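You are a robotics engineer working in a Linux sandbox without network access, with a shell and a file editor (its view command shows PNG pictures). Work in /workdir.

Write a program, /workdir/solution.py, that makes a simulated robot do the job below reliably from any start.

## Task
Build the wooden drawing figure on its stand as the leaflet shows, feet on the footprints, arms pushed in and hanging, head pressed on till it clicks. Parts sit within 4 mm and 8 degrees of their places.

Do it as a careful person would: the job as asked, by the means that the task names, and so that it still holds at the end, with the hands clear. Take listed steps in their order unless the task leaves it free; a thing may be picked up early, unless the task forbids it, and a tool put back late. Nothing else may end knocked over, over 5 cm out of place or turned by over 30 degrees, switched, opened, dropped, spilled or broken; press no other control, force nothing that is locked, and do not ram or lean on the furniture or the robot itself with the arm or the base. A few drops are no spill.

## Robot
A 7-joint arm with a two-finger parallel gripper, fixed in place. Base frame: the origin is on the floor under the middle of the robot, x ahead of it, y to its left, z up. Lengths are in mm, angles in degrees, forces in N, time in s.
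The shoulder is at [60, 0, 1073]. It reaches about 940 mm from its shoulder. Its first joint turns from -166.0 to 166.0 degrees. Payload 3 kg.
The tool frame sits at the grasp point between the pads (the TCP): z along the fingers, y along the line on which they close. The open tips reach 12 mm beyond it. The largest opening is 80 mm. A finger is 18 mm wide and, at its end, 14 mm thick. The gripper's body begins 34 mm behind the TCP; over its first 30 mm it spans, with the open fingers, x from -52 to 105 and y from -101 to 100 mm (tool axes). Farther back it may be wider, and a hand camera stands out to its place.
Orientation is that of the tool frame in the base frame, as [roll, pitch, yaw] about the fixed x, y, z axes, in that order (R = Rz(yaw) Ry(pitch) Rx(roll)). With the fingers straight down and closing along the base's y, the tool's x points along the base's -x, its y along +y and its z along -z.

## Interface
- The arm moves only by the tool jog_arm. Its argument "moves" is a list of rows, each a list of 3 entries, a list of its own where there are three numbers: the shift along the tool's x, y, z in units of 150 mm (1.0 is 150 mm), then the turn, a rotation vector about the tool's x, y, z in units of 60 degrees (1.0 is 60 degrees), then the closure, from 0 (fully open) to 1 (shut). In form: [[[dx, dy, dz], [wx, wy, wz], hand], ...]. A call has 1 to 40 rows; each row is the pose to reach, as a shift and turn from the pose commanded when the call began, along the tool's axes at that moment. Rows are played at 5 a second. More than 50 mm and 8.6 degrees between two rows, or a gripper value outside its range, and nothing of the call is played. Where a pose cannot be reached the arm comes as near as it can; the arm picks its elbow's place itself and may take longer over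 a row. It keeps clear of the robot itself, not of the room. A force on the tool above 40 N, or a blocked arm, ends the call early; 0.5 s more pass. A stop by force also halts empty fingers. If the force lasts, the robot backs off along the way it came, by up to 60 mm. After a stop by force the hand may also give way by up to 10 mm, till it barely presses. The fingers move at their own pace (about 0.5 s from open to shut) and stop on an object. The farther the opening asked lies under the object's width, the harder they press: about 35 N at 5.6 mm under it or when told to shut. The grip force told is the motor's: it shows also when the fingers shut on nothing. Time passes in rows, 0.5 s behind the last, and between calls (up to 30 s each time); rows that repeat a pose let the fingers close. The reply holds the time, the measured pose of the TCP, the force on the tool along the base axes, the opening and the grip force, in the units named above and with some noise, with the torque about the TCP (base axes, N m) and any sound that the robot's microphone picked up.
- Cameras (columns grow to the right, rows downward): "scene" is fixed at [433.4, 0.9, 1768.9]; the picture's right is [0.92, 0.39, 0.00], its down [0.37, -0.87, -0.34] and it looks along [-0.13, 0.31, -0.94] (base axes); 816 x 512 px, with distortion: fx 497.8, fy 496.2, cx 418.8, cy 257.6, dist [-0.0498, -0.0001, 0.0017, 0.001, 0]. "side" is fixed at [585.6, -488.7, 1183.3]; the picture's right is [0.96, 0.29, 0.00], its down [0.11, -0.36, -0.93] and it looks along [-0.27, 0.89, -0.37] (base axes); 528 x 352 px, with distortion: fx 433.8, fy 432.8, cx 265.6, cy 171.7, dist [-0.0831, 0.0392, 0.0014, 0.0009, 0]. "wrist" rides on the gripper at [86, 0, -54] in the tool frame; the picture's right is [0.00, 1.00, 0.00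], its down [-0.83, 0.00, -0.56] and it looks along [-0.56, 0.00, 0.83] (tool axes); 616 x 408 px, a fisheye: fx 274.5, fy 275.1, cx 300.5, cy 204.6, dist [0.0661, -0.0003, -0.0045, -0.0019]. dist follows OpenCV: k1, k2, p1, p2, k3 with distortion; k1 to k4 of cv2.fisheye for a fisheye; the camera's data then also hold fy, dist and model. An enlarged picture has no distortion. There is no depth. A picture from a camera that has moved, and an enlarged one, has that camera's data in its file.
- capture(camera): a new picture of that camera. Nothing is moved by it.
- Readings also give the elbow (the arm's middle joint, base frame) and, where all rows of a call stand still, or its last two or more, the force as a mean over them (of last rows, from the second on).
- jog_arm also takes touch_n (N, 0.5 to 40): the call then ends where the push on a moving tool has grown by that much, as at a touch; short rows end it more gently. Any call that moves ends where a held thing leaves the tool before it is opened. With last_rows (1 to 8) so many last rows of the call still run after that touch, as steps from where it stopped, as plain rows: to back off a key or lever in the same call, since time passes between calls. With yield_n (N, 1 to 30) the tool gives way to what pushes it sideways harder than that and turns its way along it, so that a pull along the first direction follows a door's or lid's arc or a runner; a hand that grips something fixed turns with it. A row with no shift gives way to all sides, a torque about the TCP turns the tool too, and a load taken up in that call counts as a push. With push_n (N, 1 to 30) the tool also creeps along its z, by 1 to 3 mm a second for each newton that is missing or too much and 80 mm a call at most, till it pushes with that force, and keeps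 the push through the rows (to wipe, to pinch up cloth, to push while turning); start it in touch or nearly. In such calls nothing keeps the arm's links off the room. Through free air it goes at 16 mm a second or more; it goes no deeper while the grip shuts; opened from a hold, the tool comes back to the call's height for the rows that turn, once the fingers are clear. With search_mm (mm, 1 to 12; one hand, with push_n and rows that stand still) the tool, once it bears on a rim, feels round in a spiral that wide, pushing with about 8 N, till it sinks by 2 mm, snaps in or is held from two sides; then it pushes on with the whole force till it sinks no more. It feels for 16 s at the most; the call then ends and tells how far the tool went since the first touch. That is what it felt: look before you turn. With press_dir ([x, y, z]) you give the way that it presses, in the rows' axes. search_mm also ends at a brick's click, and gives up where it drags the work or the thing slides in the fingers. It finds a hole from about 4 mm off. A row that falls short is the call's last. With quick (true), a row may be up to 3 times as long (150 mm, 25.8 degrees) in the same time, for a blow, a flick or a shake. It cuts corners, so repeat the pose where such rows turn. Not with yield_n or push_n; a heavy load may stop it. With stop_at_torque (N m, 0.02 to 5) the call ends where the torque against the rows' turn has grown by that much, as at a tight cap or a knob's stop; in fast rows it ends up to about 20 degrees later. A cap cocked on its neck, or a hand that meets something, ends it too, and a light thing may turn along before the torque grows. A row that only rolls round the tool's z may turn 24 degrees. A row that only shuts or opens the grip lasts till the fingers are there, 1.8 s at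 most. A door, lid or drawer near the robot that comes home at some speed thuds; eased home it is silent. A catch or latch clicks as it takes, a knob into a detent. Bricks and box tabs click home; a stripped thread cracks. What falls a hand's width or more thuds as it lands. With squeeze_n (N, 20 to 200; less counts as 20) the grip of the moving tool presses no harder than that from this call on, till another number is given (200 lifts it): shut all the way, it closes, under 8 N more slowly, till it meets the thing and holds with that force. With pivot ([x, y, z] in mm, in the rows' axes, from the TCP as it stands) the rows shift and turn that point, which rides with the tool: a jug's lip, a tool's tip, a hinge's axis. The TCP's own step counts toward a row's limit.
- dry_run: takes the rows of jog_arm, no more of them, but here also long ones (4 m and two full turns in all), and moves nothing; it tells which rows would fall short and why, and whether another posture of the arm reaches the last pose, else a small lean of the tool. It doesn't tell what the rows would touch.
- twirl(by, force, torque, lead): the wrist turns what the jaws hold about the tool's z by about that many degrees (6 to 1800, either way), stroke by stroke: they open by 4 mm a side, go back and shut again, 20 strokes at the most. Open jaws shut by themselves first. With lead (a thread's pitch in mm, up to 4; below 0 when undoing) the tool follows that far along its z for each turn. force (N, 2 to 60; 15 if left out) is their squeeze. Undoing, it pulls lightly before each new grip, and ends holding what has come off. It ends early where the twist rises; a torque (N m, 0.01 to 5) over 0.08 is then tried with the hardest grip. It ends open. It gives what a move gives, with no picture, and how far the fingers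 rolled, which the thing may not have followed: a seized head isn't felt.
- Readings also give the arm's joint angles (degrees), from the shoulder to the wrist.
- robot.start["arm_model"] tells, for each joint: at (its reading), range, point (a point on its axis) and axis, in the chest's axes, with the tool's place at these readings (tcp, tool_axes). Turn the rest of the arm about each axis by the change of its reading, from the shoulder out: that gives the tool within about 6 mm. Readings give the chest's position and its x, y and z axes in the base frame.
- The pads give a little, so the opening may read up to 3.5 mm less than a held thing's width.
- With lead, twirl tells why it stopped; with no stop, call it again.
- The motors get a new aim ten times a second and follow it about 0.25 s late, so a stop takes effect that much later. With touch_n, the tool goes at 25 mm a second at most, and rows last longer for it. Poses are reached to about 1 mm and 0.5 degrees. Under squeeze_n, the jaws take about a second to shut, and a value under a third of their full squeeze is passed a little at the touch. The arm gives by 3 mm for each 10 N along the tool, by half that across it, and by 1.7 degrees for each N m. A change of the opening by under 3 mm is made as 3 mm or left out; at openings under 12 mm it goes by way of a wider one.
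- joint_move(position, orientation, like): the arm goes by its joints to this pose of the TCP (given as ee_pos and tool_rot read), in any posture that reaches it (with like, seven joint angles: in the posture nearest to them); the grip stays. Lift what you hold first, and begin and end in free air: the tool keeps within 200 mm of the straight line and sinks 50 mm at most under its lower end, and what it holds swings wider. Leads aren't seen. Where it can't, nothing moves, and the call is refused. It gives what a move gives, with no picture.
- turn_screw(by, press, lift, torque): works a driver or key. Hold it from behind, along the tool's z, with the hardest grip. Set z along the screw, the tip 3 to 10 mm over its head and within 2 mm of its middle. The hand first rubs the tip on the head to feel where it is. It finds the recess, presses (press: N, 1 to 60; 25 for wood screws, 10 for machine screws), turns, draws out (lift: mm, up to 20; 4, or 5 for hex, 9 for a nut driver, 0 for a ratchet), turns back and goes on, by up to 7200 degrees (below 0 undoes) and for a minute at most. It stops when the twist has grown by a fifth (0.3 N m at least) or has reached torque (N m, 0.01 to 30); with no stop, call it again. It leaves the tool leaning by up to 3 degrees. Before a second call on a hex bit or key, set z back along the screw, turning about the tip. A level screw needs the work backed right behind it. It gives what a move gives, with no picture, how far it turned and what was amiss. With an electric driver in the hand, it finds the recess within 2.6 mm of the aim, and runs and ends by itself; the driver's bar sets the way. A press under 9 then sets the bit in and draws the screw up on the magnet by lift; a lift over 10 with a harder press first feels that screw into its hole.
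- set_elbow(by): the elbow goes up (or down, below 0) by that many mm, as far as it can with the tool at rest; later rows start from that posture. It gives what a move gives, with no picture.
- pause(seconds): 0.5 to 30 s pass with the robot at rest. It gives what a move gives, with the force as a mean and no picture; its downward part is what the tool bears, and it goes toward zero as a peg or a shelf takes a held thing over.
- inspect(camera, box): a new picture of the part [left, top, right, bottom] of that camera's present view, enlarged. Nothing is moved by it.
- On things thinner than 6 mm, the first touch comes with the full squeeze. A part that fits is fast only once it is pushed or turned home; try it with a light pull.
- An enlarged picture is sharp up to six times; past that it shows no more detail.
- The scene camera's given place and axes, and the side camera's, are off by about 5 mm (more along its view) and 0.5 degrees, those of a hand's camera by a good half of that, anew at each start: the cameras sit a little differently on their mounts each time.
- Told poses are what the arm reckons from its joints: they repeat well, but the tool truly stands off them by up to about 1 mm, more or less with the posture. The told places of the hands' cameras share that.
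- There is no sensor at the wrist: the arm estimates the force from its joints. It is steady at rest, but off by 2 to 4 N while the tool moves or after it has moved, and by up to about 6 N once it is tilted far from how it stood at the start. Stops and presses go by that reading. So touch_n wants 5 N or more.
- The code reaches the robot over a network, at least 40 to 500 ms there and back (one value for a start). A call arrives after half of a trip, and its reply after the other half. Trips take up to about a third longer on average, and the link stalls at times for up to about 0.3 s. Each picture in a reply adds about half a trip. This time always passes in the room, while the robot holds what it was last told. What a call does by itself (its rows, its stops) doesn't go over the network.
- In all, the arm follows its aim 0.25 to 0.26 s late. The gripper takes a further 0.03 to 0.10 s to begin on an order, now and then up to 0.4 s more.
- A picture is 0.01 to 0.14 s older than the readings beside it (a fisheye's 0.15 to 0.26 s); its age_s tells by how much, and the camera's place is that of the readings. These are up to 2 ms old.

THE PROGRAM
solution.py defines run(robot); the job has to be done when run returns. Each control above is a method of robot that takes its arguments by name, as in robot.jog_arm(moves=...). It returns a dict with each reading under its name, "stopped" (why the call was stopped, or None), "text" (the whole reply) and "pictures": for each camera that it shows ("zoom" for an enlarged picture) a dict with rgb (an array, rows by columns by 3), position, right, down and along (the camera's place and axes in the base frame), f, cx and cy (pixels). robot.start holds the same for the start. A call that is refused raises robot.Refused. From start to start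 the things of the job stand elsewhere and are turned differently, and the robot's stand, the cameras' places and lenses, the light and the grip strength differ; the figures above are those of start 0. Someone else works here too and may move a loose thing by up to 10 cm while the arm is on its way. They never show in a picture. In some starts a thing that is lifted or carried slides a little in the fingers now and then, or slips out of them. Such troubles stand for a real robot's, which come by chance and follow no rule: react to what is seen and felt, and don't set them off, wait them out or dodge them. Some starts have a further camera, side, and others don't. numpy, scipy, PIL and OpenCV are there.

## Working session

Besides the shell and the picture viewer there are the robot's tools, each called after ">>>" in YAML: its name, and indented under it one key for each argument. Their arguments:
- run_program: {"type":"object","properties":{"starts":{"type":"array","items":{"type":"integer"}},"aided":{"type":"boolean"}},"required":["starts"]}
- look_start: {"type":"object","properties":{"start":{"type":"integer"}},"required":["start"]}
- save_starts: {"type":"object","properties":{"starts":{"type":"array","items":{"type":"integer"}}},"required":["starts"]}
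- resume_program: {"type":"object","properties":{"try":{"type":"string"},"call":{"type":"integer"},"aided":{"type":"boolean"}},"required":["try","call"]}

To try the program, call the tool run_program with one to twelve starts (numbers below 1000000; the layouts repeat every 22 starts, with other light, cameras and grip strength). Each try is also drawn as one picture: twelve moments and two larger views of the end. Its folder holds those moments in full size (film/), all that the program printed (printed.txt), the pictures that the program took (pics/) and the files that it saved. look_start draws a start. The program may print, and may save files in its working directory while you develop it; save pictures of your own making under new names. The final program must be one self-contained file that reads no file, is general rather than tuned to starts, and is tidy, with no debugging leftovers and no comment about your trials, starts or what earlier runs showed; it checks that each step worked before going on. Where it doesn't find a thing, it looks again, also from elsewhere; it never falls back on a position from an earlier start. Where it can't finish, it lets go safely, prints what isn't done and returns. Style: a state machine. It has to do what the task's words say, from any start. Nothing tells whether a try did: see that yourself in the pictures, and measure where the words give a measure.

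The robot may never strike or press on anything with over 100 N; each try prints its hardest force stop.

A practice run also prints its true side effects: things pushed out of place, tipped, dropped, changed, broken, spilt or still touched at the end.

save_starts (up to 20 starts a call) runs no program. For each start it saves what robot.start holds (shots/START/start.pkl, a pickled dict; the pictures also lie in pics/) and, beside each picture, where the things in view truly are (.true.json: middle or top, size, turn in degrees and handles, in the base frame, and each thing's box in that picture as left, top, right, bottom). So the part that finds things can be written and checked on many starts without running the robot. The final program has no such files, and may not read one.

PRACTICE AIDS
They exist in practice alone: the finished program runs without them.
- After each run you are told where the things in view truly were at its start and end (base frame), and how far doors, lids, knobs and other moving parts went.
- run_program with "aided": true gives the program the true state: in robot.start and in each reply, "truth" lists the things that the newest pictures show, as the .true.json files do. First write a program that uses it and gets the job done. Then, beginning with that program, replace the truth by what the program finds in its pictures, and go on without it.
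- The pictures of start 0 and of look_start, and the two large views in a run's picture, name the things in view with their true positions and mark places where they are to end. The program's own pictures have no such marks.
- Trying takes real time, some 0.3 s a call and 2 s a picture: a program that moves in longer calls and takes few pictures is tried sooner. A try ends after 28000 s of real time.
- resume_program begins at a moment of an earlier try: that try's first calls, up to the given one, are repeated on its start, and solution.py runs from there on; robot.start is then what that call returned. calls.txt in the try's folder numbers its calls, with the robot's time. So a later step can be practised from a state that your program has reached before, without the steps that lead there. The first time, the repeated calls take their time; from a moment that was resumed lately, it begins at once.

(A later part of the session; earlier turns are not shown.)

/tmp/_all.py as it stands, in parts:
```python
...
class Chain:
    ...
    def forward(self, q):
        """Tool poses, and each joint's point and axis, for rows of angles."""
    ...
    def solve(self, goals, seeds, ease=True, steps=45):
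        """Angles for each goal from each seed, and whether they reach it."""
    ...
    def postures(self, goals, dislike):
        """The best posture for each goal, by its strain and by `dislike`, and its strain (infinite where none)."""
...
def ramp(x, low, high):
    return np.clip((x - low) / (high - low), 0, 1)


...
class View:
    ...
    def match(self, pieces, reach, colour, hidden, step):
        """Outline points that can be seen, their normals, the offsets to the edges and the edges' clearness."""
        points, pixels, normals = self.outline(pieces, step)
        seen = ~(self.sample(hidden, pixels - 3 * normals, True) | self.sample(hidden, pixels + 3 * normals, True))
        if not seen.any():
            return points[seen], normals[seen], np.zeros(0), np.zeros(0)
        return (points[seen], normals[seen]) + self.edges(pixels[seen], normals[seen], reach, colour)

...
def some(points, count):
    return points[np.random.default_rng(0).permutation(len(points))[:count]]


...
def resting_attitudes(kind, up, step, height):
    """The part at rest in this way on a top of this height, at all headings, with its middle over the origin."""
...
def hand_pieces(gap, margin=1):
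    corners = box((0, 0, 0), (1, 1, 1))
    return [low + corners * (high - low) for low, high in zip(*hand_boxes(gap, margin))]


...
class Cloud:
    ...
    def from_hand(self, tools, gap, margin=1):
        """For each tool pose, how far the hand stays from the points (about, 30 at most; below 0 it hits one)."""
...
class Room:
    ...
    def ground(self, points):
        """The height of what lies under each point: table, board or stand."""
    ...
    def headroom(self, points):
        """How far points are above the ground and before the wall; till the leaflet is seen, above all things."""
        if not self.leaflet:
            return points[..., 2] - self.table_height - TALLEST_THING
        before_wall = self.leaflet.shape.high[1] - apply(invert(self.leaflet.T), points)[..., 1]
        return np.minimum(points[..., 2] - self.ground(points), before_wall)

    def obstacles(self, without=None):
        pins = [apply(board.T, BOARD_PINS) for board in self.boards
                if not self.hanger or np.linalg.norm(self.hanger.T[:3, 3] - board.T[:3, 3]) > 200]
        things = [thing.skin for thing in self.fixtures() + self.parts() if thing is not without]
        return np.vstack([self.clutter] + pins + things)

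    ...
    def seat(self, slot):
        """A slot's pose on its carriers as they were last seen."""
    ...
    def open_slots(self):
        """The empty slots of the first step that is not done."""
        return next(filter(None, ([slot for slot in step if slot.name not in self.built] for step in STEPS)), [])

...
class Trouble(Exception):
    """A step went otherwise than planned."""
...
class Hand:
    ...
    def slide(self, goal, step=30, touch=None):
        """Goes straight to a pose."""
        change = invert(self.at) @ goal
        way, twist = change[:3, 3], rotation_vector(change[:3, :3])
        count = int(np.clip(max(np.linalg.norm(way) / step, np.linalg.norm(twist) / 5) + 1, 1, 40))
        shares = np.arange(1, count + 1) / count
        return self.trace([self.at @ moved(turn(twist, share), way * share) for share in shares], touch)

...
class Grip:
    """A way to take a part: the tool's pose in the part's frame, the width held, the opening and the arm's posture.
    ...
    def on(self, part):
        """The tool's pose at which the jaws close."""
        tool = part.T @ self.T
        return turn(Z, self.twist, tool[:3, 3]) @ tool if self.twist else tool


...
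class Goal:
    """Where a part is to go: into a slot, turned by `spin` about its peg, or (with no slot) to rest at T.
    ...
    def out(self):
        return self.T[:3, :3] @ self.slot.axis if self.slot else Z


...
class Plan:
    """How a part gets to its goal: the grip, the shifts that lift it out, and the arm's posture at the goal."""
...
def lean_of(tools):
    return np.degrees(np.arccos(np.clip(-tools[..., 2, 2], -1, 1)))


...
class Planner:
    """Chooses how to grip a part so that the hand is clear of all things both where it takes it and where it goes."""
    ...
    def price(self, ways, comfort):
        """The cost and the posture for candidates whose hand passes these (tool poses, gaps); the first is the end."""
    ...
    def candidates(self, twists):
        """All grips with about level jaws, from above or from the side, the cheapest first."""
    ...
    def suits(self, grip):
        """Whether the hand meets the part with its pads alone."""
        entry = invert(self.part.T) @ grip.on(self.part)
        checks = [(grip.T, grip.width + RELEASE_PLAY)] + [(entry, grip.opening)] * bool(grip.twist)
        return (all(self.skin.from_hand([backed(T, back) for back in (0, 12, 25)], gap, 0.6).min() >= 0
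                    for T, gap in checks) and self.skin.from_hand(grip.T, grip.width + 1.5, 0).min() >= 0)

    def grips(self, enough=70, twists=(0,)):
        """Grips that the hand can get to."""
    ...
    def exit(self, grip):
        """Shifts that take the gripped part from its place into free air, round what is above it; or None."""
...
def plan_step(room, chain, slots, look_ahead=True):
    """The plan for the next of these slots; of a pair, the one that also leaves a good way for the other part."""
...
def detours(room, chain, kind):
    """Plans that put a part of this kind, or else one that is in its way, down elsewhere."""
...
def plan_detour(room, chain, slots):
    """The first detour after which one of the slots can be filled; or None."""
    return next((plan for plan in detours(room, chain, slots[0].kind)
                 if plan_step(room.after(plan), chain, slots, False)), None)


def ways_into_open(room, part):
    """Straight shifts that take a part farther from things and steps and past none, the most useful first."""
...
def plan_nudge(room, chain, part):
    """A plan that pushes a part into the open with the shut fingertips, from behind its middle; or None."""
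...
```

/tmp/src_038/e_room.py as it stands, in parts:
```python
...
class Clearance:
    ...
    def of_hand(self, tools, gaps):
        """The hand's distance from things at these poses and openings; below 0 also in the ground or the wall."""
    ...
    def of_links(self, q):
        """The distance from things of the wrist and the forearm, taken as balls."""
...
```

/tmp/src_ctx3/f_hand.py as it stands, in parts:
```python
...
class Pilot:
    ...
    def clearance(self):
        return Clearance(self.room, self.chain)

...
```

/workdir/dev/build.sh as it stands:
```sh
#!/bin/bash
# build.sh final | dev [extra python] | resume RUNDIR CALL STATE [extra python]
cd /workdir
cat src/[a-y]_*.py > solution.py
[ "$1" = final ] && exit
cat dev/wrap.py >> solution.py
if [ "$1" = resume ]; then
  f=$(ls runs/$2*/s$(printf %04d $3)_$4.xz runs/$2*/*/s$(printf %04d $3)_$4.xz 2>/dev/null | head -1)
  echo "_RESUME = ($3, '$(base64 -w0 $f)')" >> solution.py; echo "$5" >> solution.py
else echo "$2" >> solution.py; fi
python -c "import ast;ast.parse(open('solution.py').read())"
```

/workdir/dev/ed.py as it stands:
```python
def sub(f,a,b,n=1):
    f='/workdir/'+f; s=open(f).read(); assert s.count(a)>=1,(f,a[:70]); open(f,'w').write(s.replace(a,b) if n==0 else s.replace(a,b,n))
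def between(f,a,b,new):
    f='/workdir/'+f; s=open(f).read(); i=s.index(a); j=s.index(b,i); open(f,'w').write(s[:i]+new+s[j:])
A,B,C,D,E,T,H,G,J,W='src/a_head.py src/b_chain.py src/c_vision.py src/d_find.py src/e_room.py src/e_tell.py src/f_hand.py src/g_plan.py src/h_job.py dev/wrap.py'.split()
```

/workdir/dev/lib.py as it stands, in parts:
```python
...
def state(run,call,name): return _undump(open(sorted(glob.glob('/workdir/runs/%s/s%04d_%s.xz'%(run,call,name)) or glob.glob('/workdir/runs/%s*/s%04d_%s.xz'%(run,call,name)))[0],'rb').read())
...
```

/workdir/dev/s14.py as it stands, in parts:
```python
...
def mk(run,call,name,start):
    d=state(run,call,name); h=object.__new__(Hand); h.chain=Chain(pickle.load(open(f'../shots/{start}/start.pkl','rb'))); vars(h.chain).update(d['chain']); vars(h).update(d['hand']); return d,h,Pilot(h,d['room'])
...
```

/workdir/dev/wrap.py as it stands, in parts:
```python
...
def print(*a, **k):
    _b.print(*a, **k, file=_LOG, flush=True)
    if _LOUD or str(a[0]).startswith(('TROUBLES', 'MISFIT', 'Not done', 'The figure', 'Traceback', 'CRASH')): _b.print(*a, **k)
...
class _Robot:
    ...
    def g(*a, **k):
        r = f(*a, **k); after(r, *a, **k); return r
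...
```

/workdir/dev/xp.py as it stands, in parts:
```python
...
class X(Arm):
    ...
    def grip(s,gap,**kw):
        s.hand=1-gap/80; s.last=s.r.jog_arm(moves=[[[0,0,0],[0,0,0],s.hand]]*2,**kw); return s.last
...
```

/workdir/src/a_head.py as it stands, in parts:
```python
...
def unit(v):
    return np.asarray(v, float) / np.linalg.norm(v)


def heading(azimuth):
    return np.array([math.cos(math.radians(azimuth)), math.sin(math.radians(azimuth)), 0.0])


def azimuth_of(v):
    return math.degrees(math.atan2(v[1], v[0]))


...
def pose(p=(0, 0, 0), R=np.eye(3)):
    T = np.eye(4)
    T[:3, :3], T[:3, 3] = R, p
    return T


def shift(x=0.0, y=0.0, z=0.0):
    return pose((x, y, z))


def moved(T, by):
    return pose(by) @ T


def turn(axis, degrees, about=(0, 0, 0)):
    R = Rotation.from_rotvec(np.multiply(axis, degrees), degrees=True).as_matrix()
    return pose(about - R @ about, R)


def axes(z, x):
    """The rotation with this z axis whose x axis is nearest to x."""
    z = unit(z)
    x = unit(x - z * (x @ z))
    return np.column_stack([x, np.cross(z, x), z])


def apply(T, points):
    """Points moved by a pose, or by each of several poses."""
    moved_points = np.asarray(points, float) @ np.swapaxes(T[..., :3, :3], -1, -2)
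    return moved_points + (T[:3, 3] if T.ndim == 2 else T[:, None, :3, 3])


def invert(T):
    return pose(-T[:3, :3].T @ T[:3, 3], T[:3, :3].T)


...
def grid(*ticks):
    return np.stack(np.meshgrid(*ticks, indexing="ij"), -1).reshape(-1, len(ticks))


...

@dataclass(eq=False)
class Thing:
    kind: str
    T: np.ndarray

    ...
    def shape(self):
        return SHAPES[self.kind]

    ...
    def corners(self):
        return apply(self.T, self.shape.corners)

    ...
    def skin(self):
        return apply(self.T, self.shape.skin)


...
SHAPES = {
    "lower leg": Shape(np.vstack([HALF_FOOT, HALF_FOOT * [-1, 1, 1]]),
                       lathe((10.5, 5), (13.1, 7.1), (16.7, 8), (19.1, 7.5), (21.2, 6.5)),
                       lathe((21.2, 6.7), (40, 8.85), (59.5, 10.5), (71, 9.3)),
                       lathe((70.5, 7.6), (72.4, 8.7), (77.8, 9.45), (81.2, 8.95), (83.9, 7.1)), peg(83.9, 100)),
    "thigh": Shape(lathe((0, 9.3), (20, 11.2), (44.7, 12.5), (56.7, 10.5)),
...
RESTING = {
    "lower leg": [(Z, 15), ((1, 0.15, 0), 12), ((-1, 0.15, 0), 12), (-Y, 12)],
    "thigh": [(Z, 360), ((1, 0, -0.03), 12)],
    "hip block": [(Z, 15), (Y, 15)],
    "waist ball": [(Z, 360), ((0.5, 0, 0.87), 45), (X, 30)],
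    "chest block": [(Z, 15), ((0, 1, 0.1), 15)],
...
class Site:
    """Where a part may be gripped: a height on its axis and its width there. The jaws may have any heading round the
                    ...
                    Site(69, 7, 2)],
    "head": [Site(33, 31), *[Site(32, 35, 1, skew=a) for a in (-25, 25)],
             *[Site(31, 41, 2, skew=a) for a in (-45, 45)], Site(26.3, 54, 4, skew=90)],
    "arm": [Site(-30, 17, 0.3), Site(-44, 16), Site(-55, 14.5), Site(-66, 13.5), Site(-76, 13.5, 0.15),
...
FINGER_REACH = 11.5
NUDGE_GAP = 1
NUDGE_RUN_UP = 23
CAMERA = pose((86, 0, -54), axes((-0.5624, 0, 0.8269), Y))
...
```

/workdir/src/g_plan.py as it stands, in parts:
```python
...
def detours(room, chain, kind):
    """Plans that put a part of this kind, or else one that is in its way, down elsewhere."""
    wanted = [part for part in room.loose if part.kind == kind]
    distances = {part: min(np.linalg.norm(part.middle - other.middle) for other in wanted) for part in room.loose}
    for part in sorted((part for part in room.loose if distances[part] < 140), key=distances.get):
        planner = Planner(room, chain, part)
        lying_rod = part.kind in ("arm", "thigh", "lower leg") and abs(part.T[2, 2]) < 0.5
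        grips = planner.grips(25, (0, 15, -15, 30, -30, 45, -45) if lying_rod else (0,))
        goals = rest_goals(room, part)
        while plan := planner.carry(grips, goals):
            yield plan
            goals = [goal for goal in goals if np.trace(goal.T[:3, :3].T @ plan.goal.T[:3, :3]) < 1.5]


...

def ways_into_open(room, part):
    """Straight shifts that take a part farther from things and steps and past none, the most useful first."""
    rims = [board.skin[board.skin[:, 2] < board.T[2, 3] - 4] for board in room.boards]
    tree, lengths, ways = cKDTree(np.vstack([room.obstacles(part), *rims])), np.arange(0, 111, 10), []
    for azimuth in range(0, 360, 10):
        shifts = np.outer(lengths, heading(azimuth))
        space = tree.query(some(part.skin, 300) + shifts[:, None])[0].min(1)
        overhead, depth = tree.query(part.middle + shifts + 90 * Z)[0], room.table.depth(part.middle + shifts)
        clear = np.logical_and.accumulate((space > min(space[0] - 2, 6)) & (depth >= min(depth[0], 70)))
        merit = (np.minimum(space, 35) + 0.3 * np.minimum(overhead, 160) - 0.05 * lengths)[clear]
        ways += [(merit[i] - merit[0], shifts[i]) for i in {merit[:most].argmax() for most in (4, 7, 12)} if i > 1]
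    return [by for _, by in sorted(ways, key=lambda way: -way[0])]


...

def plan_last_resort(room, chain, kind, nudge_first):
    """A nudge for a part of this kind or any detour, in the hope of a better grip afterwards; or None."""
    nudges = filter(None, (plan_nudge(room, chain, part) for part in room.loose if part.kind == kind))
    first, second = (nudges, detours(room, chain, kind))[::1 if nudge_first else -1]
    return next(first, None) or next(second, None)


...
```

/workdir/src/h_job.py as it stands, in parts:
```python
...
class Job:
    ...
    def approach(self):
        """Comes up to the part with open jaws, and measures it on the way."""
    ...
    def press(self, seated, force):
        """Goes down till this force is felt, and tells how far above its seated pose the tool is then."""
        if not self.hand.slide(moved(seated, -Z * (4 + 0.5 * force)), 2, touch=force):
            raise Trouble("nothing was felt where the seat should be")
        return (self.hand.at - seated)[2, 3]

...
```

```bash
cd /workdir/dev; cat > s26.py <<'E'
from s14 import *
d,h,P=mk('043_start31',1271,'choose',9); room=d['room']; part=room.loose[0]; room.slack=2; room.shunned=[]
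L=room.leaflet.T
print('part in leaflet frame: shoulder',apply(invert(L)@part.T,[0,0,0]),'hand',apply(invert(L)@part.T,[0,0,-130]),'peg',apply(invert(L)@part.T,[27,0,0]),'stand',apply(invert(L),room.stand.T[:3,3]),'robot',apply(invert(L),[60,0,1073]))
pl=Planner(room,h.chain,part); c=pl.candidates((0,15,-15,30,-30,45,-45)); tools=np.array([g.on(part) for g in c]); gaps=np.array([g.opening for g in c])
sp=pl.clearance.of_hand(tools,gaps); print(len(c),(sp>=0).sum(),[(sp>=-k).sum() for k in (1,2,3,5)])
rows=[i for i in np.flatnonzero(sp>=0) if pl.suits(c[i])]; print(len(rows))
for i in rows[:14]:
    w=[[round(float(pl.clearance.of_hand(t,gaps[i])[0])) for t in approach(tools[i],o)] for o in (0,1)]
    q,s=h.chain.postures(tools[i],lambda q:9*ramp(pl.clearance.of_links(q),25,0))
    print(c[i].width,c[i].opening,'tw',c[i].twist,'z %.0f lean %.0f from %.0f'%(c[i].T[2,3],lean_of(tools[i]),azimuth_of(-tools[i][:3,2]@L[:3,:3])),'cam %.1f'%tools[i][2,0],w,s,pl.clearance.of_links(q))
print(len(pl.grips(25,(0,15,-15,30,-30,45,-45))))
print([np.round(w@L[:3,:3])[:2].tolist() for w in ways_into_open(room,part)])
E
python s26.py; sed -n 1,20p ../src/e_room.py
```

```text
part in leaflet frame: shoulder [ 59.78 -29.18  10.95] hand [-69.1  -13.94   3.49] peg [ 59.17 -21.64  36.87] stand [  -0.21 -170.49   22.09] robot [  87.22 -747.07  332.14]
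658 2 [np.int64(2), np.int64(2), np.int64(2), np.int64(10)]
0
0
[[-13.0, -27.0], [13.0, -27.0], [-28.0, -28.0], [28.0, -28.0], [8.0, -29.0], [-8.0, -29.0], [-3.0, -30.0], [3.0, -30.0], [23.0, -33.0], [17.0, -25.0], [-17.0, -25.0], [41.0, -29.0], [-41.0, -29.0], [-54.0, -25.0], [-21.0, -21.0], [21.0, -21.0], [45.0, -21.0], [-77.0, -21.0], [25.0, -17.0], [-25.0, -17.0], [-58.0, -16.0], [27.0, -13.0], [-27.0, -13.0], [48.0, -13.0], [29.0, -8.0], [-29.0, -8.0], [-100.0, -9.0], [-60.0, -5.0], [50.0, -4.0], [30.0, -3.0]]


# ---------------------------------------------------------------------------------------------------- the room

def hand_boxes(gap, margin):
    """The hand as boxes (low and high corners in the tool frame), grown by `margin` safety margins.

    The fingers come first, then the body, the box at its back, the camera, the flange, its handle and its lead.
    """
    y = gap / 2
    finger = np.array([[-9, y, -8, 9, y + 14, 11.4, 2], [-10, y + 1, -21, 10, y + 21, -8, 2.5],
                       [-11, y + 1, -34, 11, y + 27, -21, 3]])
    boxes = np.vstack([finger, finger[:, [0, 4, 2, 3, 1, 5, 6]] * [1, -1, 1, 1, -1, 1, 1],
                       [[-21, -103, -102, 21, 103, -34, 5], [-32, -50, -102, 32, 50, -76, 5],
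                        [-53, -18, -82, 0, 18, -39, 5], [0, -18, -102, 112, 18, -40, 5],
                        [-45, -45, -165, 45, 45, -100, 6], [-66, -72, -150, 0, 0, -106, 4],
                        [-8, 0, -128, 8, 103, -100, 4]]])
    return boxes[:, :3] - margin * boxes[:, 6:], boxes[:, 3:6] + margin * boxes[:, 6:]
```

```bash
cd /workdir/dev; cat > s27.py <<'E'
from s14 import *
import re,os
for f in sorted(glob.glob('/workdir/runs/0[34]*/log.txt')):
    run=f.split('/')[3]
    if int(run[:3])<33 or int(run[:3]) in (39,40,41,42): continue
    L=open(f).read().split('\n'); call=0; plan=''; st=''; t0=0
    for i,l in enumerate(L):
        m=re.match(r'\[(\d+)\|(\d+)s\|\d+\] (\w+)',l)
        if m: call=int(m.group(1)); st=m.group(3); t=int(m.group(2)); t0=t if st=='take' else t0
        if 'PLAN' in l: plan=l.split('PLAN ')[1][:16]
        if 'TROUBLE ' in l and 'slipped' in l:
            m=re.match(r'\[(\d+)\|(\d+)s\|\d+\] (\w+)',L[i+1])
            try: d=state(run,int(m.group(1)),'recover')
            except Exception as e: print(run,'nostate'); continue
            room=d['room']; F=pose(room.stand.T[:3,3]-22*Z,room.leaflet.T[:3,:3]); kind=d['plan'].part.kind
            old=[p.middle for p in room.loose]; land=None
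            for l2 in L[i:i+150]:
                if l2.startswith('    parts'):
                    P=eval(l2.split('parts')[1].split('strays')[0]); c=[p for p in P if p[0]==kind and all(np.linalg.norm(p[1]-o)>15 for o in old)]
                    if c: land=apply(invert(F),c[0][1]).round(); break
            print(run,st,plan,'t+%d'%(int(m.group(2))-t0),'from',apply(invert(F),d['plan'].part.middle).round(),'hand',apply(invert(F),d['hand']['at'][:3,3]).round(),'land',land,'foot y %.0f'%apply(invert(F),room.leaflet.T[:3,3])[1])
E
python s27.py
```

```text
036_start1 carry right thigh tilt t+10 from [-353.    4.   51.] hand [-276.   30.  146.] land [-322.   14.   51.] foot y 215
036_start1 take left arm tilt 91 t+9 from [282. 166.  19.] hand [262. 162. 111.] land [257. 171.  17.] foot y 215
036_start10 carry left thigh tilt  t+11 from [-321.   26.   51.] hand [-133.   47.  227.] land [-191.   61.   13.] foot y 221
036_start10 take head tilt 74 cos t+8 from [287.  38.  22.] hand [285.  29. 111.] land [253.  30.  23.] foot y 221
036_start3 carry right lower leg  t+10 from [-407.   20.   59.] hand [-235.   70.  193.] land [-190.  105.   11.] foot y 156
036_start3 carry hip block tilt 0 t+9 from [303. -66.  44.] hand [305. -62. 215.] land [336. -53.  44.] foot y 156
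036_start7 carry left lower leg t t+13 from [-432.   23.   58.] hand [-117.   59.  158.] land [-84. 104.  11.] foot y 223
037_start10 carry head tilt 74 cos t+15 from [287.  38.  22.] hand [167.  48. 278.] land [  47. -107.   14.] foot y 221
037_start10 take left arm tilt 89 t+7 from [ 178. -137.   17.] hand [ 183. -128.   76.] land [ 181. -144.   17.] foot y 221
037_start12 take REST arm tilt 90 t+7 from [349. 141.  12.] hand [328. 165.  73.] land [300. 128.  12.] foot y 189
038_start26 carry left lower leg t t+15 from [-528. -137.   10.] hand [-189.   -4.  221.] land [-65.  75.  10.] foot y 198
038_start28 carry left thigh tilt  t+9 from [-392.  100.   51.] hand [-327.  115.  150.] land [-307.  113.   21.] foot y 190
038_start28 carry right arm tilt 9 t+15 from [390.   8.  14.] hand [-120.   42.  253.] land [130. 130.  13.] foot y 190
038_start36 take right lower leg  t+7 from [-262. -101.   60.] hand [-251. -107.  134.] land [-263. -102.   59.] foot y 217
038_start36 carry chest block tilt t+12 from [228.  98.  46.] hand [227. 138. 222.] land [168. 171.  19.] foot y 217
038_start36 take chest block tilt t+7 from [168. 171.  19.] hand [163. 162.  85.] land [158. 165.  19.] foot y 217
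043_start31 carry right lower leg  t+5 from [-414. -141.   59.] hand [-260.  -34.  232.] land [-336.   32.   19.] foot y 171
043_start31 carry left arm tilt 91 t+22 from [291.  82.  13.] hand [115. -24. 239.] land [ -1. 151.  17.] foot y 170
043_start32 take REST head tilt 7 t+3 from [ 36. 102.  14.] hand [ 34. 102. 134.] land [-30. 112.  15.] foot y 221
```

```bash
cd /workdir/dev; cat > s28.py <<'E'
from s14 import *
d,h,P=mk('043_start31',1271,'choose',9); room=d['room']; part=room.loose[0]; room.slack=2; room.shunned=[]
L=room.leaflet.T
pl=Planner(room,h.chain,part)
for hz in (0,-15,-30,-55,-88,-118):
  p=apply(part.T,Z*hz); p[2]=part.skin[np.linalg.norm(part.skin[:,:2]-p[:2],axis=1)<8,2].max()+3
  opt=grid(range(0,360,15),range(-50,51,10),(0,15,-15))
  tools=np.array([pose(p,L[:3,:3])@turn(Z,y)@turn(Y,180+l)@turn(X,r)@shift(z=-FINGER_REACH) for y,l,r in opt])
  sp=pl.clearance.of_hand(tools,1); rows=np.flatnonzero(sp>=0)
  q,s=h.chain.postures(tools[rows],lambda q:9*ramp(pl.clearance.of_links(q),25,0)); ln=pl.clearance.of_links(q)
  ok=np.isfinite(s)&(ln>5)
  print(hz,apply(invert(L),p).round(),len(rows),np.isfinite(s).sum(),ok.sum(),[(opt[i].tolist(),round(sp[i]),round(a),round(b,1)) for i,a,b in sorted(zip(rows[ok],ln[ok],s[ok]),key=lambda t:-t[1])[:5]])
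E
python s28.py
```

```text
0 [ 60. -29.  40.] 205 204 15 [([60, 30, -15], 0, 24, np.float64(0.0)), ([15, 30, -15], 1, 19, np.float64(0.1)), ([195, -30, 15], 1, 19, np.float64(0.1)), ([330, 40, 0], 3, 17, np.float64(0.2)), ([300, 40, 15], 7, 16, np.float64(0.3))]
-15 [ 45. -27.  22.] 117 117 3 [([285, 50, 15], 1, 9, np.float64(0.6)), ([285, 40, 15], 10, 9, np.float64(0.5)), ([300, 40, 15], 1, 6, np.float64(0.3))]
-30 [ 30. -26.  21.] 91 91 0 []
-55 [  5. -23.  18.] 64 64 0 []
-88 [-27. -19.  15.] 47 47 0 []
-118 [-57. -15.  11.] 43 43 0 []
```

```bash
cd /workdir/dev; cat >> s28.py <<'E'
print('any swivel')
rng=np.random.default_rng(0)
for hz in (-15,-55,-88,-118):
  p=apply(part.T,Z*hz); p[2]=part.skin[np.linalg.norm(part.skin[:,:2]-p[:2],axis=1)<8,2].max()+3
  opt=grid(range(0,360,15),range(-50,51,10),(0,15,-15))
  tools=np.array([pose(p,L[:3,:3])@turn(Z,y)@turn(Y,180+l)@turn(X,r)@shift(z=-FINGER_REACH) for y,l,r in opt])
  sp=pl.clearance.of_hand(tools,1); rows=np.flatnonzero(sp>=0)
  q0,s=h.chain.postures(tools[rows],lambda q:0*q[:,0]); out=[]
  for sw in (-90,-60,-30,30,60,90):
    seeds=q0+[-sw*0.35,0,sw,0,-sw*0.7,0,0]
    q,ok=h.chain.solve(tools[rows],seeds,ease=False,steps=25); ln=pl.clearance.of_links(q); ok&=(ln>5)&(np.minimum(q-h.chain.low,h.chain.high-q).min(1)>7)
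    out.append((sw,int(ok.sum()),round(ln[ok].max()) if ok.any() else None))
  print(hz,len(rows),out)
print(h.chain.forward(q0[:1])[1][0].round(),tools[rows[0]][:3,3])
E
python s28.py | tail -14
```

```text
-88 [-27. -19.  15.] 47 47 0 []
-118 [-57. -15.  11.] 43 43 0 []
any swivel
-15 117 [(-90, 0, None), (-60, 2, 10), (-30, 2, 13), (30, 3, 12), (60, 3, 25), (90, 3, 25)]
-55 64 [(-90, 0, None), (-60, 0, None), (-30, 0, None), (30, 0, None), (60, 0, None), (90, 0, None)]
-88 47 [(-90, 0, None), (-60, 0, None), (-30, 0, None), (30, 0, None), (60, 0, None), (90, 0, None)]
-118 43 [(-90, 0, None), (-60, 0, None), (-30, 0, None), (30, 0, None), (60, 0, None), (90, 0, None)]
[[  60.    0. 1073.]
 [  60.    0. 1073.]
 [ 173.  231. 1256.]
 [ 204.  269. 1190.]
 [ 384.  516.  943.]
 [ 384.  516.  943.]
 [ 439.  609.  857.]] [471.73 618.35 763.01]
```

```bash
cd /workdir/dev; rm -rf /tmp/src_043; cp -r ../src /tmp/src_043; cat > /tmp/e.py <<'E'
exec(open('/workdir/dev/ed.py').read())
sub(A,'''    "head": [Site(33, 31), *[Site(32, 35, 1, skew=a) for a in (-25, 25)],
             *[Site(31, 41, 2, skew=a) for a in (-45, 45)], Site(26.3, 54, 4, skew=90)],''','''    "head": [Site(33, 31), Site(26.3, 54, 4, skew=90)],''')
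sub(G,'''        lying_rod = part.kind in ("arm", "thigh", "lower leg") and abs(part.T[2, 2]) < 0.5
        grips = planner.grips(25, (0, 15, -15, 30, -30, 45, -45) if lying_rod else (0,))''','''        most = MOST_TWIST.get(part.kind, 0) * (abs(part.T[2, 2]) < 0.5)
        grips = planner.grips(25, range(-most, most + 1, 15))''')
sub(A,'''

@dataclass(eq=False)
class Slot:''','''MOST_TWIST = {"arm": 45, "thigh": 45, "lower leg": 45, "head": 30}


@dataclass(eq=False)
class Slot:''')
sub(J,'''        if not self.hand.slide(moved(seated, -Z * (4 + 0.5 * force)), 2, touch=force):
            raise Trouble("nothing was felt where the seat should be")
''','''        gap = self.hand.gap
        if not self.hand.slide(moved(seated, -Z * (4 + 0.5 * force)), 2, touch=force):
            raise Trouble("nothing was felt where the seat should be")
        if abs(self.hand.gap - gap) > 1.5:
            raise Trouble("the part gave way in the jaws")
''')
E
python /tmp/e.py; sed -n '/^GRIP_SITES/,/^class Slot/p' ../src/a_head.py | tail -8
cat > mc2.py <<'E'
from s14 import *
import sys,glob,time,os,pickle
def cases(seed,n):
    rng=np.random.default_rng(seed)
    runs=['037_start1','037_start10','037_start11','037_start12','037_start13','037_start14','037_start15','038_start22','038_start24','038_start30','038_start36','036_start3','036_start7','036_start9','043_start31','043_start27','043_start25']
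    out=0
    while out<n:
        run=rng.choice(runs); f=rng.choice(sorted(glob.glob(f'../runs/{run}/s*_approach.xz'))); call=int(os.path.basename(f)[1:5])
        d,h,P=mk(run,call,'approach',int(run.split('start')[1])%22); room=d['room']; part=d['plan'].part
        room.shunned=[]; room.slack=0; room.clutter=np.zeros((0,3))
        if part not in room.loose or not d['plan'].goal.slot or len(room.built)<4: continue
        kind=part.kind
        lying=[r for r in RESTING[kind] if abs(unit(r[0])[2])<0.9]
        up,_=lying[rng.integers(len(lying))]; yaw=rng.uniform(0,360); tree=cKDTree(room.obstacles(part))
        x=rng.uniform(-130,130); want=rng.choice([2.5,10,20,40,70]); L=room.leaflet.T; lt=cKDTree(room.leaflet.skin)
        for y in np.arange(0,-200,-2):
            T=moved(turn(Z,yaw)@resting_attitudes(kind,up,360,room.table_height)[0],np.r_[apply(L,[x,y,0])[:2],0]); p=Thing(kind,T)
            if lt.query(p.skin)[0].min()>want and (p.middle-L[:3,3])@L[:3,1]<0: break
        if tree.query(p.skin)[0].min()<2 or (p.corners[:,2]-room.ground(p.corners)).min()<-0.5: continue
        part.T=T; out+=1
        yield (run,call,round(x),int(want)),room,h,part
def outcome(part,p):
    by=p.exit[0]; by=unit(by)*np.linalg.norm((p.goal.T-part.T)[:3,3])
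    if not hasattr(p,'handle') : return p.goal.T
    c=apply(part.T,part.shape.inside.mean(0)); T=part.T; rho2=np.mean(np.sum((apply(part.T,part.shape.inside)-c)[:,:2]**2,1)); hl=apply(invert(T),p.handle)
    for k in range(20):
        c=apply(T,part.shape.inside.mean(0)); r=(apply(T,hl)-c)[:2]; n=np.array([-r[1],r[0]]); f=np.linalg.solve(np.eye(2)+np.outer(n,n)/rho2,by[:2]/20)
        T=moved(turn(Z,np.degrees(n@f/rho2),c)@T,np.r_[f,0])
    return T
if __name__=='__main__':
    seed=int(sys.argv[1]); bad=[]
    for i,(tag,room,h,part) in enumerate(cases(seed,int(sys.argv[2]))):
        if len(sys.argv)>3 and str(i) not in sys.argv[3].split(','): continue
        t=time.time(); slots=room.open_slots(); res='none'
        same=[p for p in room.loose if p.kind==part.kind and p is not part]
        if same: room.built[slots[0].name]=Thing(part.kind,room.seat(slots[0])); room.loose.remove(same[0]); slots=slots[1:]
        if len(slots)==0: continue
        room.slack=2
        if plan_step(room,h.chain,slots): res='direct'
        elif plan_detour(room,h.chain,slots): res='detour'
        for k in range(4):
            if not res.startswith('none'): break
            p=plan_nudge(room,h.chain,part)
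            if not p: res+=' NO-NUDGE'+(' blind' if next(detours(room,h.chain,part.kind),None) else ''); break
            part.T=outcome(part,p); res+=' nudge%d/%d'%(np.linalg.norm(p.exit[0]),p.grip.opening)
            if plan_step(room,h.chain,slots) or plan_detour(room,h.chain,slots): res='ok:'+res
        print(i,tag,part.kind,res,'%.0fs'%(time.time()-t),flush=True)
E
export OMP_NUM_THREADS=1 OPENBLAS_NUM_THREADS=1; (timeout 550 python mc2.py 1 30 > /tmp/mcA1.txt 2>&1 &) ; sleep 2; timeout 550 python mc2.py 2 30 > /tmp/mcA2.txt 2>&1; sleep 5; cat /tmp/mcA?.txt | wc -l; grep -hv "direct\|detour" /tmp/mcA?.txt
```

```text
    "arm": [Site(-30, 17, 0.3), Site(-44, 16), Site(-55, 14.5), Site(-66, 13.5), Site(-76, 13.5, 0.15),
            Site(-88, 12.5, 0.5), Site(-100, 11, 1.2), Site(-118, 8, 3, (90, 270)), Site(-15, 16, 3)],
}
MOST_TWIST = {"arm": 45, "thigh": 45, "lower leg": 45, "head": 30}


@dataclass(eq=False)
class Slot:
60
1 (np.str_('037_start1'), 751, -44, 20) arm none nudge29/1 NO-NUDGE 54s
2 (np.str_('037_start11'), 307, -62, 20) hip block ok:none nudge59/1 6s
6 (np.str_('038_start36'), 799, -62, 10) arm none NO-NUDGE 24s
7 (np.str_('043_start31'), 738, 66, 2) waist ball none NO-NUDGE 4s
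8 (np.str_('038_start30'), 609, 92, 2) arm none NO-NUDGE 9s
9 (np.str_('037_start14'), 780, 38, 10) arm none NO-NUDGE 4s
17 (np.str_('037_start10'), 784, -79, 10) arm ok:none nudge59/1 24s
19 (np.str_('037_start10'), 417, -11, 10) chest block ok:none nudge39/1 nudge39/1 5s
23 (np.str_('037_start11'), 728, 67, 40) arm none NO-NUDGE 15s
25 (np.str_('038_start24'), 418, -75, 2) chest block none nudge69/1 nudge29/1 NO-NUDGE 6s
28 (np.str_('036_start3'), 585, -27, 20) chest block none nudge29/1 NO-NUDGE 5s
29 (np.str_('036_start9'), 363, -31, 40) waist ball none NO-NUDGE 2s
1 (np.str_('037_start11'), 512, -20, 20) head none nudge29/1 NO-NUDGE 10s
6 (np.str_('036_start3'), 623, -74, 10) chest block ok:none nudge69/1 2s
9 (np.str_('037_start15'), 421, -83, 2) chest block none nudge39/1 nudge39/1 nudge39/1 nudge29/1 14s
12 (np.str_('038_start36'), 502, 65, 2) chest block none NO-NUDGE 4s
14 (np.str_('043_start25'), 592, 111, 2) waist ball none NO-NUDGE 4s
16 (np.str_('037_start10'), 784, -14, 10) arm none nudge29/1 NO-NUDGE 43s
17 (np.str_('037_start14'), 366, -35, 40) waist ball ok:none nudge39/1 10s
18 (np.str_('038_start24'), 475, -75, 2) head none nudge69/1 nudge39/1 NO-NUDGE 11s
19 (np.str_('036_start9'), 419, 29, 2) chest block none NO-NUDGE 3s
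21 (np.str_('038_start30'), 738, -82, 2) arm ok:none nudge29/1 nudge69/1 30s
23 (np.str_('043_start25'), 846, -64, 2) arm ok:none nudge69/1 7s
24 (np.str_('038_start22'), 418, 12, 70) chest block none nudge59/1 NO-NUDGE 6s
25 (np.str_('038_start36'), 799, 27, 20) arm none NO-NUDGE 14s
26 (np.str_('037_start15'), 926, -80, 20) arm none NO-NUDGE 26s
```

```bash
cd /workdir/dev; cat > /tmp/e.py <<'E'
exec(open('/workdir/dev/ed.py').read())
s=open(G).read()
a=s.index('def ways_into_open'); b=s.index('def plan_last_resort')
new='''def ways_into_open(room, part, points):
    """Straight shifts that take these points of a part away from things and steps, past none, and to where the wrist
    has more room; the most useful first."""
    rims = [board.skin[board.skin[:, 2] < board.T[2, 3] - 4] for board in room.boards]
    tree, lengths, ways = cKDTree(np.vstack([room.obstacles(part), *rims])), np.arange(0, 111, 10), []
    middle = points.mean(0)
    for azimuth in range(0, 360, 15):
        shifts = np.outer(lengths, heading(azimuth))
        space, depth = tree.query(some(points, 300) + shifts[:, None])[0].min(1), room.table.depth(middle + shifts)
        above = [tree.query(middle + shifts + by)[0] for by in (90 * Z, 250 * Z + 80 * heading(azimuth_of(-middle)))]
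        clear = np.logical_and.accumulate((space > min(space[0] - 2, 6)) & (depth >= min(depth[0], 70)))
        merit = (np.minimum(space, 45) + 0.3 * np.minimum(above, 160).sum(0) - 0.05 * lengths)[clear]
        ways += [(merit[i] - merit[0], shifts[i]) for i in {merit[:most].argmax() for most in (4, 7, 12)} if i > 1]
    return [by for _, by in sorted(ways, key=lambda way: -way[0])]


def fingertip_poses(gap):
    """Tool poses for pushing along x at the origin, with both fingers shut or with one finger of the open hand;
    and how awkward each is."""
    sides = [(0, 0), (6, 0), (-6, 0)] if gap == NUDGE_GAP else [(0, roll) for roll in (12, -12, 30, -30)]
    options = np.array([(*side, *row) for side in sides for row in grid(range(0, 360, 30), NUDGE_LEANS)])
    poses = [shift(y=aside) @ turn(Z, yaw) @ turn(Y, 180 + lean) @ turn(X, roll)
             @ shift(0, -np.sign(roll) * (gap / 2 + 7), -FINGER_REACH) for aside, roll, yaw, lean in options]
    return np.array(poses), np.abs(options) @ [0.05, 0.01, 0, 0.01] + np.abs(np.sin(np.radians(2 * options[:, 2])))


def nudges(room, chain, part, handle, ways, gap, run_up, lift):
    """Plans that push a part one of these ways, from `run_up` behind its handle and `lift` above the ground."""
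    planner, hand, (tips, awkward) = Planner(room, chain, part), np.vstack(hand_pieces(gap)), fingertip_poses(gap)
    for by in ways:
        ahead, push = axes(Z, by), by + unit(by) * (run_up - 10)
        lane = (part.skin - handle) @ ahead
        lane = lane[np.abs(lane[:, 1]) < 10]
        starts = pose(handle + unit(by) * (lane[:, 0].min() - run_up), ahead) @ tips
        above = np.min([room.headroom(apply(starts, hand) + push * share) for share in np.linspace(0, 1, 5)], (0, 2))
        starts[:, 2, 3] -= above - lift
        rows = np.flatnonzero((lift - above < lane[:, 2].max() - 6) & (above < 30))
        rows = rows[planner.skin.from_hand(invert(part.T) @ starts[rows], gap, 0.4) >= 0]
        passed = approach(starts[rows], False) + [moved(starts[rows], push * share) for share in (0.25, 0.5, 0.75, 1)]
        costs, postures = planner.price([(tools, np.full(len(rows), gap)) for tools in passed], 10)
        if np.any(costs < 2.5):
            best = np.argmin(costs + awkward[rows])
            grip = Grip(invert(part.T) @ starts[rows[best]], 0, gap, q=postures[best])
            plan = Plan(part, grip, Goal(moved(part.T, by)), grip.q, costs[best], [push])
            plan.handle = handle
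            yield plan


def plan_nudge(room, chain, part):
    """A plan that pushes a part into the open with the fingertips, a long part also by one end; or None."""
    body = apply(part.T, part.shape.inside)
    handles = [(body.mean(0), part.skin)]
    for end in (body[np.abs(part.shape.inside[:, 2] - z) < 22].mean(0) for z in part.shape.ends):
        handles.append((end, part.skin[np.linalg.norm(part.skin - end, axis=1) < 25]))
    handles = [(handle, ways_into_open(room, part, points)) for handle, points in handles]
    for first, last in ((0, 8), (8, 20), (20, None)):
        for (run_up, lift), gap, (handle, ways) in product(((23, 0.1), (13, 0.1), (12, 5)), (NUDGE_GAP, 80), handles):
            if plan := next(nudges(room, chain, part, handle, ways[first:last], gap, run_up, lift), None):
                return plan
    return None


'''
open(G,'w').write(s[:a]+new+s[b:])
sub(G,'part.shape.ends','(part.shape.low[2], part.shape.high[2])[:2 * (part.shape.radius > 40)]')
sub(G,'''    nudges = filter(None, (plan_nudge(room, chain, part) for part in room.loose if part.kind == kind))
    first, second = (nudges, detours''','''    pushes = filter(None, (plan_nudge(room, chain, part) for part in room.loose if part.kind == kind))
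    first, second = (pushes, detours''')
sub(A,'NUDGE_RUN_UP = 23','NUDGE_LEANS = (0, 15, -15, 30, -30, 45, -45, 58, -58)')
E
python /tmp/e.py; grep -n -A22 "^class Shape" ../src/a_head.py | cut -c1-140; python - <<'E'
exec(open('/workdir/dev/lib.py').read())
print({k:round(s.radius) for k,s in SHAPES.items()})
E
export OMP_NUM_THREADS=1 OPENBLAS_NUM_THREADS=1; A=$(grep -v "direct\|detour" /tmp/mcA1.txt | cut -d' ' -f1 | paste -sd,); B=$(grep -v "direct\|detour" /tmp/mcA2.txt | cut -d' ' -f1 | paste -sd,)
(timeout 560 python mc2.py 1 30 $A > /tmp/mcB1.txt 2>&1 &) ; sleep 2; timeout 560 python mc2.py 2 30 $B > /tmp/mcB2.txt 2>&1; sleep 5; cat /tmp/mcB?.txt | sed 's/np.str_//'
```

```text
114:class Shape:
115-    """A body made of convex pieces, in its own frame."""
116-
117-    def __init__(self, *pieces, cell=3.0):
118-        self.pieces = pieces
119-        self.corners = np.vstack(pieces)
120-        self.low, self.high = self.corners.min(0), self.corners.max(0)
121-        self.middle = (self.low + self.high) / 2
122-        self.radius = np.linalg.norm(self.corners - self.middle, axis=1).max()
123-        self.faces = [ConvexHull(p, qhull_options="QJ").equations for p in pieces]
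124-        cells = grid(*[np.arange(m - cell * n, m + cell * n + 1, cell)
125-                       for m, n in zip(self.middle, np.ceil((self.high - self.middle) / cell) + 3)])
126-        depth, normal = self.distance(cells)
127-        self.inside = cells[depth < 0]
128-        self.around = cells[(depth > 1.5 * cell) & (depth < 3 * cell)]
129-        near = np.abs(depth) < cell * 0.6
130-        self.skin = cells[near] - depth[near, None] * normal[near]
131-
132-    def distance(self, points):
133-        """How far points lie outside the body (about), and the outward direction there."""
134-        depth, normal = np.full(len(points), np.inf), np.zeros((len(points), 3))
135-        for faces in self.faces:
136-            gaps = points @ faces[:, :3].T + faces[:, 3]
{'lower leg': 55, 'thigh': 43, 'hip block': 44, 'waist ball': 17, 'chest block': 42, 'head': 27, 'arm': 72, 'stand': 75, 'board': 199, 'hanger': 83, 'leaflet': 266}
1 (('037_start1'), 751, -44, 20) arm none nudge29/1 NO-NUDGE 56s
2 (('037_start11'), 307, -62, 20) hip block ok:none nudge59/1 6s
6 (('038_start36'), 799, -62, 10) arm none NO-NUDGE 24s
7 (('043_start31'), 738, 66, 2) waist ball none NO-NUDGE 5s
8 (('038_start30'), 609, 92, 2) arm none NO-NUDGE 9s
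9 (('037_start14'), 780, 38, 10) arm none NO-NUDGE 5s
17 (('037_start10'), 784, -79, 10) arm ok:none nudge59/1 26s
19 (('037_start10'), 417, -11, 10) chest block ok:none nudge39/1 nudge39/1 6s
23 (('037_start11'), 728, 67, 40) arm none NO-NUDGE 16s
25 (('038_start24'), 418, -75, 2) chest block none nudge69/1 nudge29/1 NO-NUDGE 6s
28 (('036_start3'), 585, -27, 20) chest block none nudge29/1 NO-NUDGE 6s
29 (('036_start9'), 363, -31, 40) waist ball none NO-NUDGE 2s
1 (('037_start11'), 512, -20, 20) head none nudge29/1 NO-NUDGE 10s
6 (('036_start3'), 623, -74, 10) chest block ok:none nudge69/1 2s
9 (('037_start15'), 421, -83, 2) chest block none nudge39/1 nudge39/1 nudge39/1 nudge29/1 14s
12 (('038_start36'), 502, 65, 2) chest block none NO-NUDGE 4s
14 (('043_start25'), 592, 111, 2) waist ball none NO-NUDGE 4s
16 (('037_start10'), 784, -14, 10) arm none nudge29/1 NO-NUDGE 44s
17 (('037_start14'), 366, -35, 40) waist ball ok:none nudge39/1 10s
18 (('038_start24'), 475, -75, 2) head none nudge69/1 nudge39/1 NO-NUDGE 12s
19 (('036_start9'), 419, 29, 2) chest block none NO-NUDGE 3s
21 (('038_start30'), 738, -82, 2) arm ok:none nudge29/1 nudge69/1 32s
23 (('043_start25'), 846, -64, 2) arm ok:none nudge69/1 8s
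24 (('038_start22'), 418, 12, 70) chest block none nudge59/1 NO-NUDGE 6s
25 (('038_start36'), 799, 27, 20) arm none NO-NUDGE 15s
26 (('037_start15'), 926, -80, 20) arm none NO-NUDGE 27sTraceback (most recent call last):
  File "/tmp/e.py", line 2, in <module>
    s=open(G).read()
      ~~~~^^^
FileNotFoundError: [Errno 2] No such file or directory: 'src/g_plan.py'
```

```bash
cd /workdir; cat dev/ed.py | head -12; python /tmp/e.py; grep -c "def nudges" src/g_plan.py; cd dev
export OMP_NUM_THREADS=1 OPENBLAS_NUM_THREADS=1; A=$(grep -v "direct\|detour" /tmp/mcA1.txt | cut -d' ' -f1 | paste -sd,); B=$(grep -v "direct\|detour" /tmp/mcA2.txt | cut -d' ' -f1 | paste -sd,)
(timeout 560 python mc2.py 1 30 $A > /tmp/mcB1.txt 2>&1 &) ; sleep 2; timeout 560 python mc2.py 2 30 $B > /tmp/mcB2.txt 2>&1; sleep 5; cat /tmp/mcB?.txt | sed 's/np.str_//'
```

```text
def sub(f,a,b,n=1):
    f='/workdir/'+f; s=open(f).read(); assert s.count(a)>=1,(f,a[:70]); open(f,'w').write(s.replace(a,b) if n==0 else s.replace(a,b,n))
def between(f,a,b,new):
    f='/workdir/'+f; s=open(f).read(); i=s.index(a); j=s.index(b,i); open(f,'w').write(s[:i]+new+s[j:])
A,B,C,D,E,T,H,G,J,W='src/a_head.py src/b_chain.py src/c_vision.py src/d_find.py src/e_room.py src/e_tell.py src/f_hand.py src/g_plan.py src/h_job.py dev/wrap.py'.split()
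1
1 (('037_start1'), 751, -44, 20) arm ok:none nudge83/1 38s
2 (('037_start11'), 307, -62, 20) hip block ok:none nudge53/1 5s
6 (('038_start36'), 799, -62, 10) arm ok:none nudge63/1 nudge73/1 nudge43/1 nudge103/80 122s
7 (('043_start31'), 738, 66, 2) waist ball ok:none nudge32/80 13s
8 (('038_start30'), 609, 92, 2) arm none NO-NUDGE 30s
9 (('037_start14'), 780, 38, 10) arm ok:none nudge73/80 7s
17 (('037_start10'), 784, -79, 10) arm ok:none nudge53/1 10s
19 (('037_start10'), 417, -11, 10) chest block ok:none nudge92/80 nudge43/1 19s
23 (('037_start11'), 728, 67, 40) arm none nudge33/1 nudge33/1 nudge43/1 NO-NUDGE 51s
25 (('038_start24'), 418, -75, 2) chest block ok:none nudge92/1 2s
28 (('036_start3'), 585, -27, 20) chest block ok:none nudge83/1 3s
29 (('036_start9'), 363, -31, 40) waist ball none NO-NUDGE 8s
1 (('037_start11'), 512, -20, 20) head ok:none nudge103/80 6s
6 (('036_start3'), 623, -74, 10) chest block ok:none nudge62/1 3s
9 (('037_start15'), 421, -83, 2) chest block ok:none nudge63/1 nudge43/80 nudge53/80 nudge53/80 43s
12 (('038_start36'), 502, 65, 2) chest block ok:none nudge71/80 nudge43/1 15s
14 (('043_start25'), 592, 111, 2) waist ball none NO-NUDGE 12s
16 (('037_start10'), 784, -14, 10) arm none nudge33/1 nudge53/80 NO-NUDGE 184s
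17 (('037_start14'), 366, -35, 40) waist ball ok:none nudge93/80 8s
18 (('038_start24'), 475, -75, 2) head ok:none nudge63/80 nudge73/1 8s
19 (('036_start9'), 419, 29, 2) chest block none nudge32/80 nudge43/80 nudge33/1 nudge43/80 55s
21 (('038_start30'), 738, -82, 2) arm ok:none nudge73/80 19s
23 (('043_start25'), 846, -64, 2) arm ok:none nudge73/1 8s
24 (('038_start22'), 418, 12, 70) chest block ok:none nudge53/1 nudge113/1 7s
25 (('038_start36'), 799, 27, 20) arm ok:none nudge43/80 21s
26 (('037_start15'), 926, -80, 20) arm ok:none nudge63/1 15s
```

```bash
cd /workdir; dev/build.sh resume 043_start31 1271 choose; grep -c "" solution.py
```

```text
2438
```

>>> resume_program:
  try: "043_start31"
  call: 1271

```text
start 31: the program ran to its end; ended at 2108 s after 170 calls; force stops 0; side effects: none; picture: runs/044_start31/film.png
truly, at the start (base frame, mm): figure stand middle [405.0, 469.0, 761.0], turned -45.0 degrees; wooden lower leg middle [143.0, 807.0, 799.0], turned -171.0 degrees; wooden thigh middle [218.0, 735.0, 791.0], turned -45.0 degrees; wooden arm middle [616.0, 256.0, 756.0], turned 25.0 degrees; wooden lower leg middle [13.0, 662.0, 799.0], turned -20.0 degrees; wooden thigh middle [105.0, 600.0, 791.0], turned 147.0 degrees; wooden arm middle [671.0, 319.0, 756.0], turned 133.0 degrees; wooden hip block middle [528.0, 274.0, 784.0], turned -168.0 degrees; wooden waist ball middle [171.0, 479.0, 755.0], turned 14.0 degrees; wooden chest block middle [653.0, 172.0, 786.0], turned 13.0 degrees; wooden head middle [733.0, 252.0, 762.0], turned 114.0 degrees; leg parts board middle [175.0, 677.0, 749.0], turned -45.0 degrees
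truly, at the end (base frame, mm): figure stand middle [405.0, 469.0, 761.0], turned -45.0 degrees; wooden lower leg middle [409.0, 448.0, 812.0], turned -45.0 degrees; wooden thigh middle [417.0, 457.0, 888.0], turned 76.0 degrees; wooden arm middle [382.0, 493.0, 954.0], turned -45.0 degrees; wooden lower leg middle [384.0, 472.0, 812.0], turned -45.0 degrees; wooden thigh middle [393.0, 481.0, 888.0], turned 29.0 degrees; wooden arm middle [511.0, 575.0, 755.0], turned 48.0 degrees; wooden hip block middle [405.0, 469.0, 952.0], turned -45.0 degrees; wooden waist ball middle [406.0, 469.0, 960.0], turned -147.0 degrees; wooden chest block middle [405.0, 469.0, 1006.0], turned -46.0 degrees; wooden head middle [405.0, 469.0, 1057.0], turned -63.0 degrees; drawing figure leaflet middle [592.0, 656.0, 873.0], turned -45.0 degrees; body parts board middle [594.0, 254.0, 820.0], turned -40.0 degrees
TROUBLES ['1271 choose: the arm cannot be gripped where it is', '1300 choose: the arm cannot be gripped where it is', '1328 choose: the arm cannot be gripped where it is', '1356 choose: the arm cannot be gripped where it is', '1385 choose: the arm cannot be gripped where it is', '1413 choose: the arm cannot be gripped where it is', '1441 choose: the arm cannot be gripped where it is']
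MISFIT {'left lower leg': [-1.4, -0.6], 'right lower leg': [-1.2, 0.1], 'right thigh': [1.4, 0.0], 'left thigh': [0.7, 0.0], 'hip block': [-1.0, 0.0], 'waist ball': [-0.6, 0.0], 'chest block': [0.5, -0.6], 'head': [-0.5, 0.0], 'right arm': [0.8, 0.6]}
Not done: the left arm is not on the figure.
```

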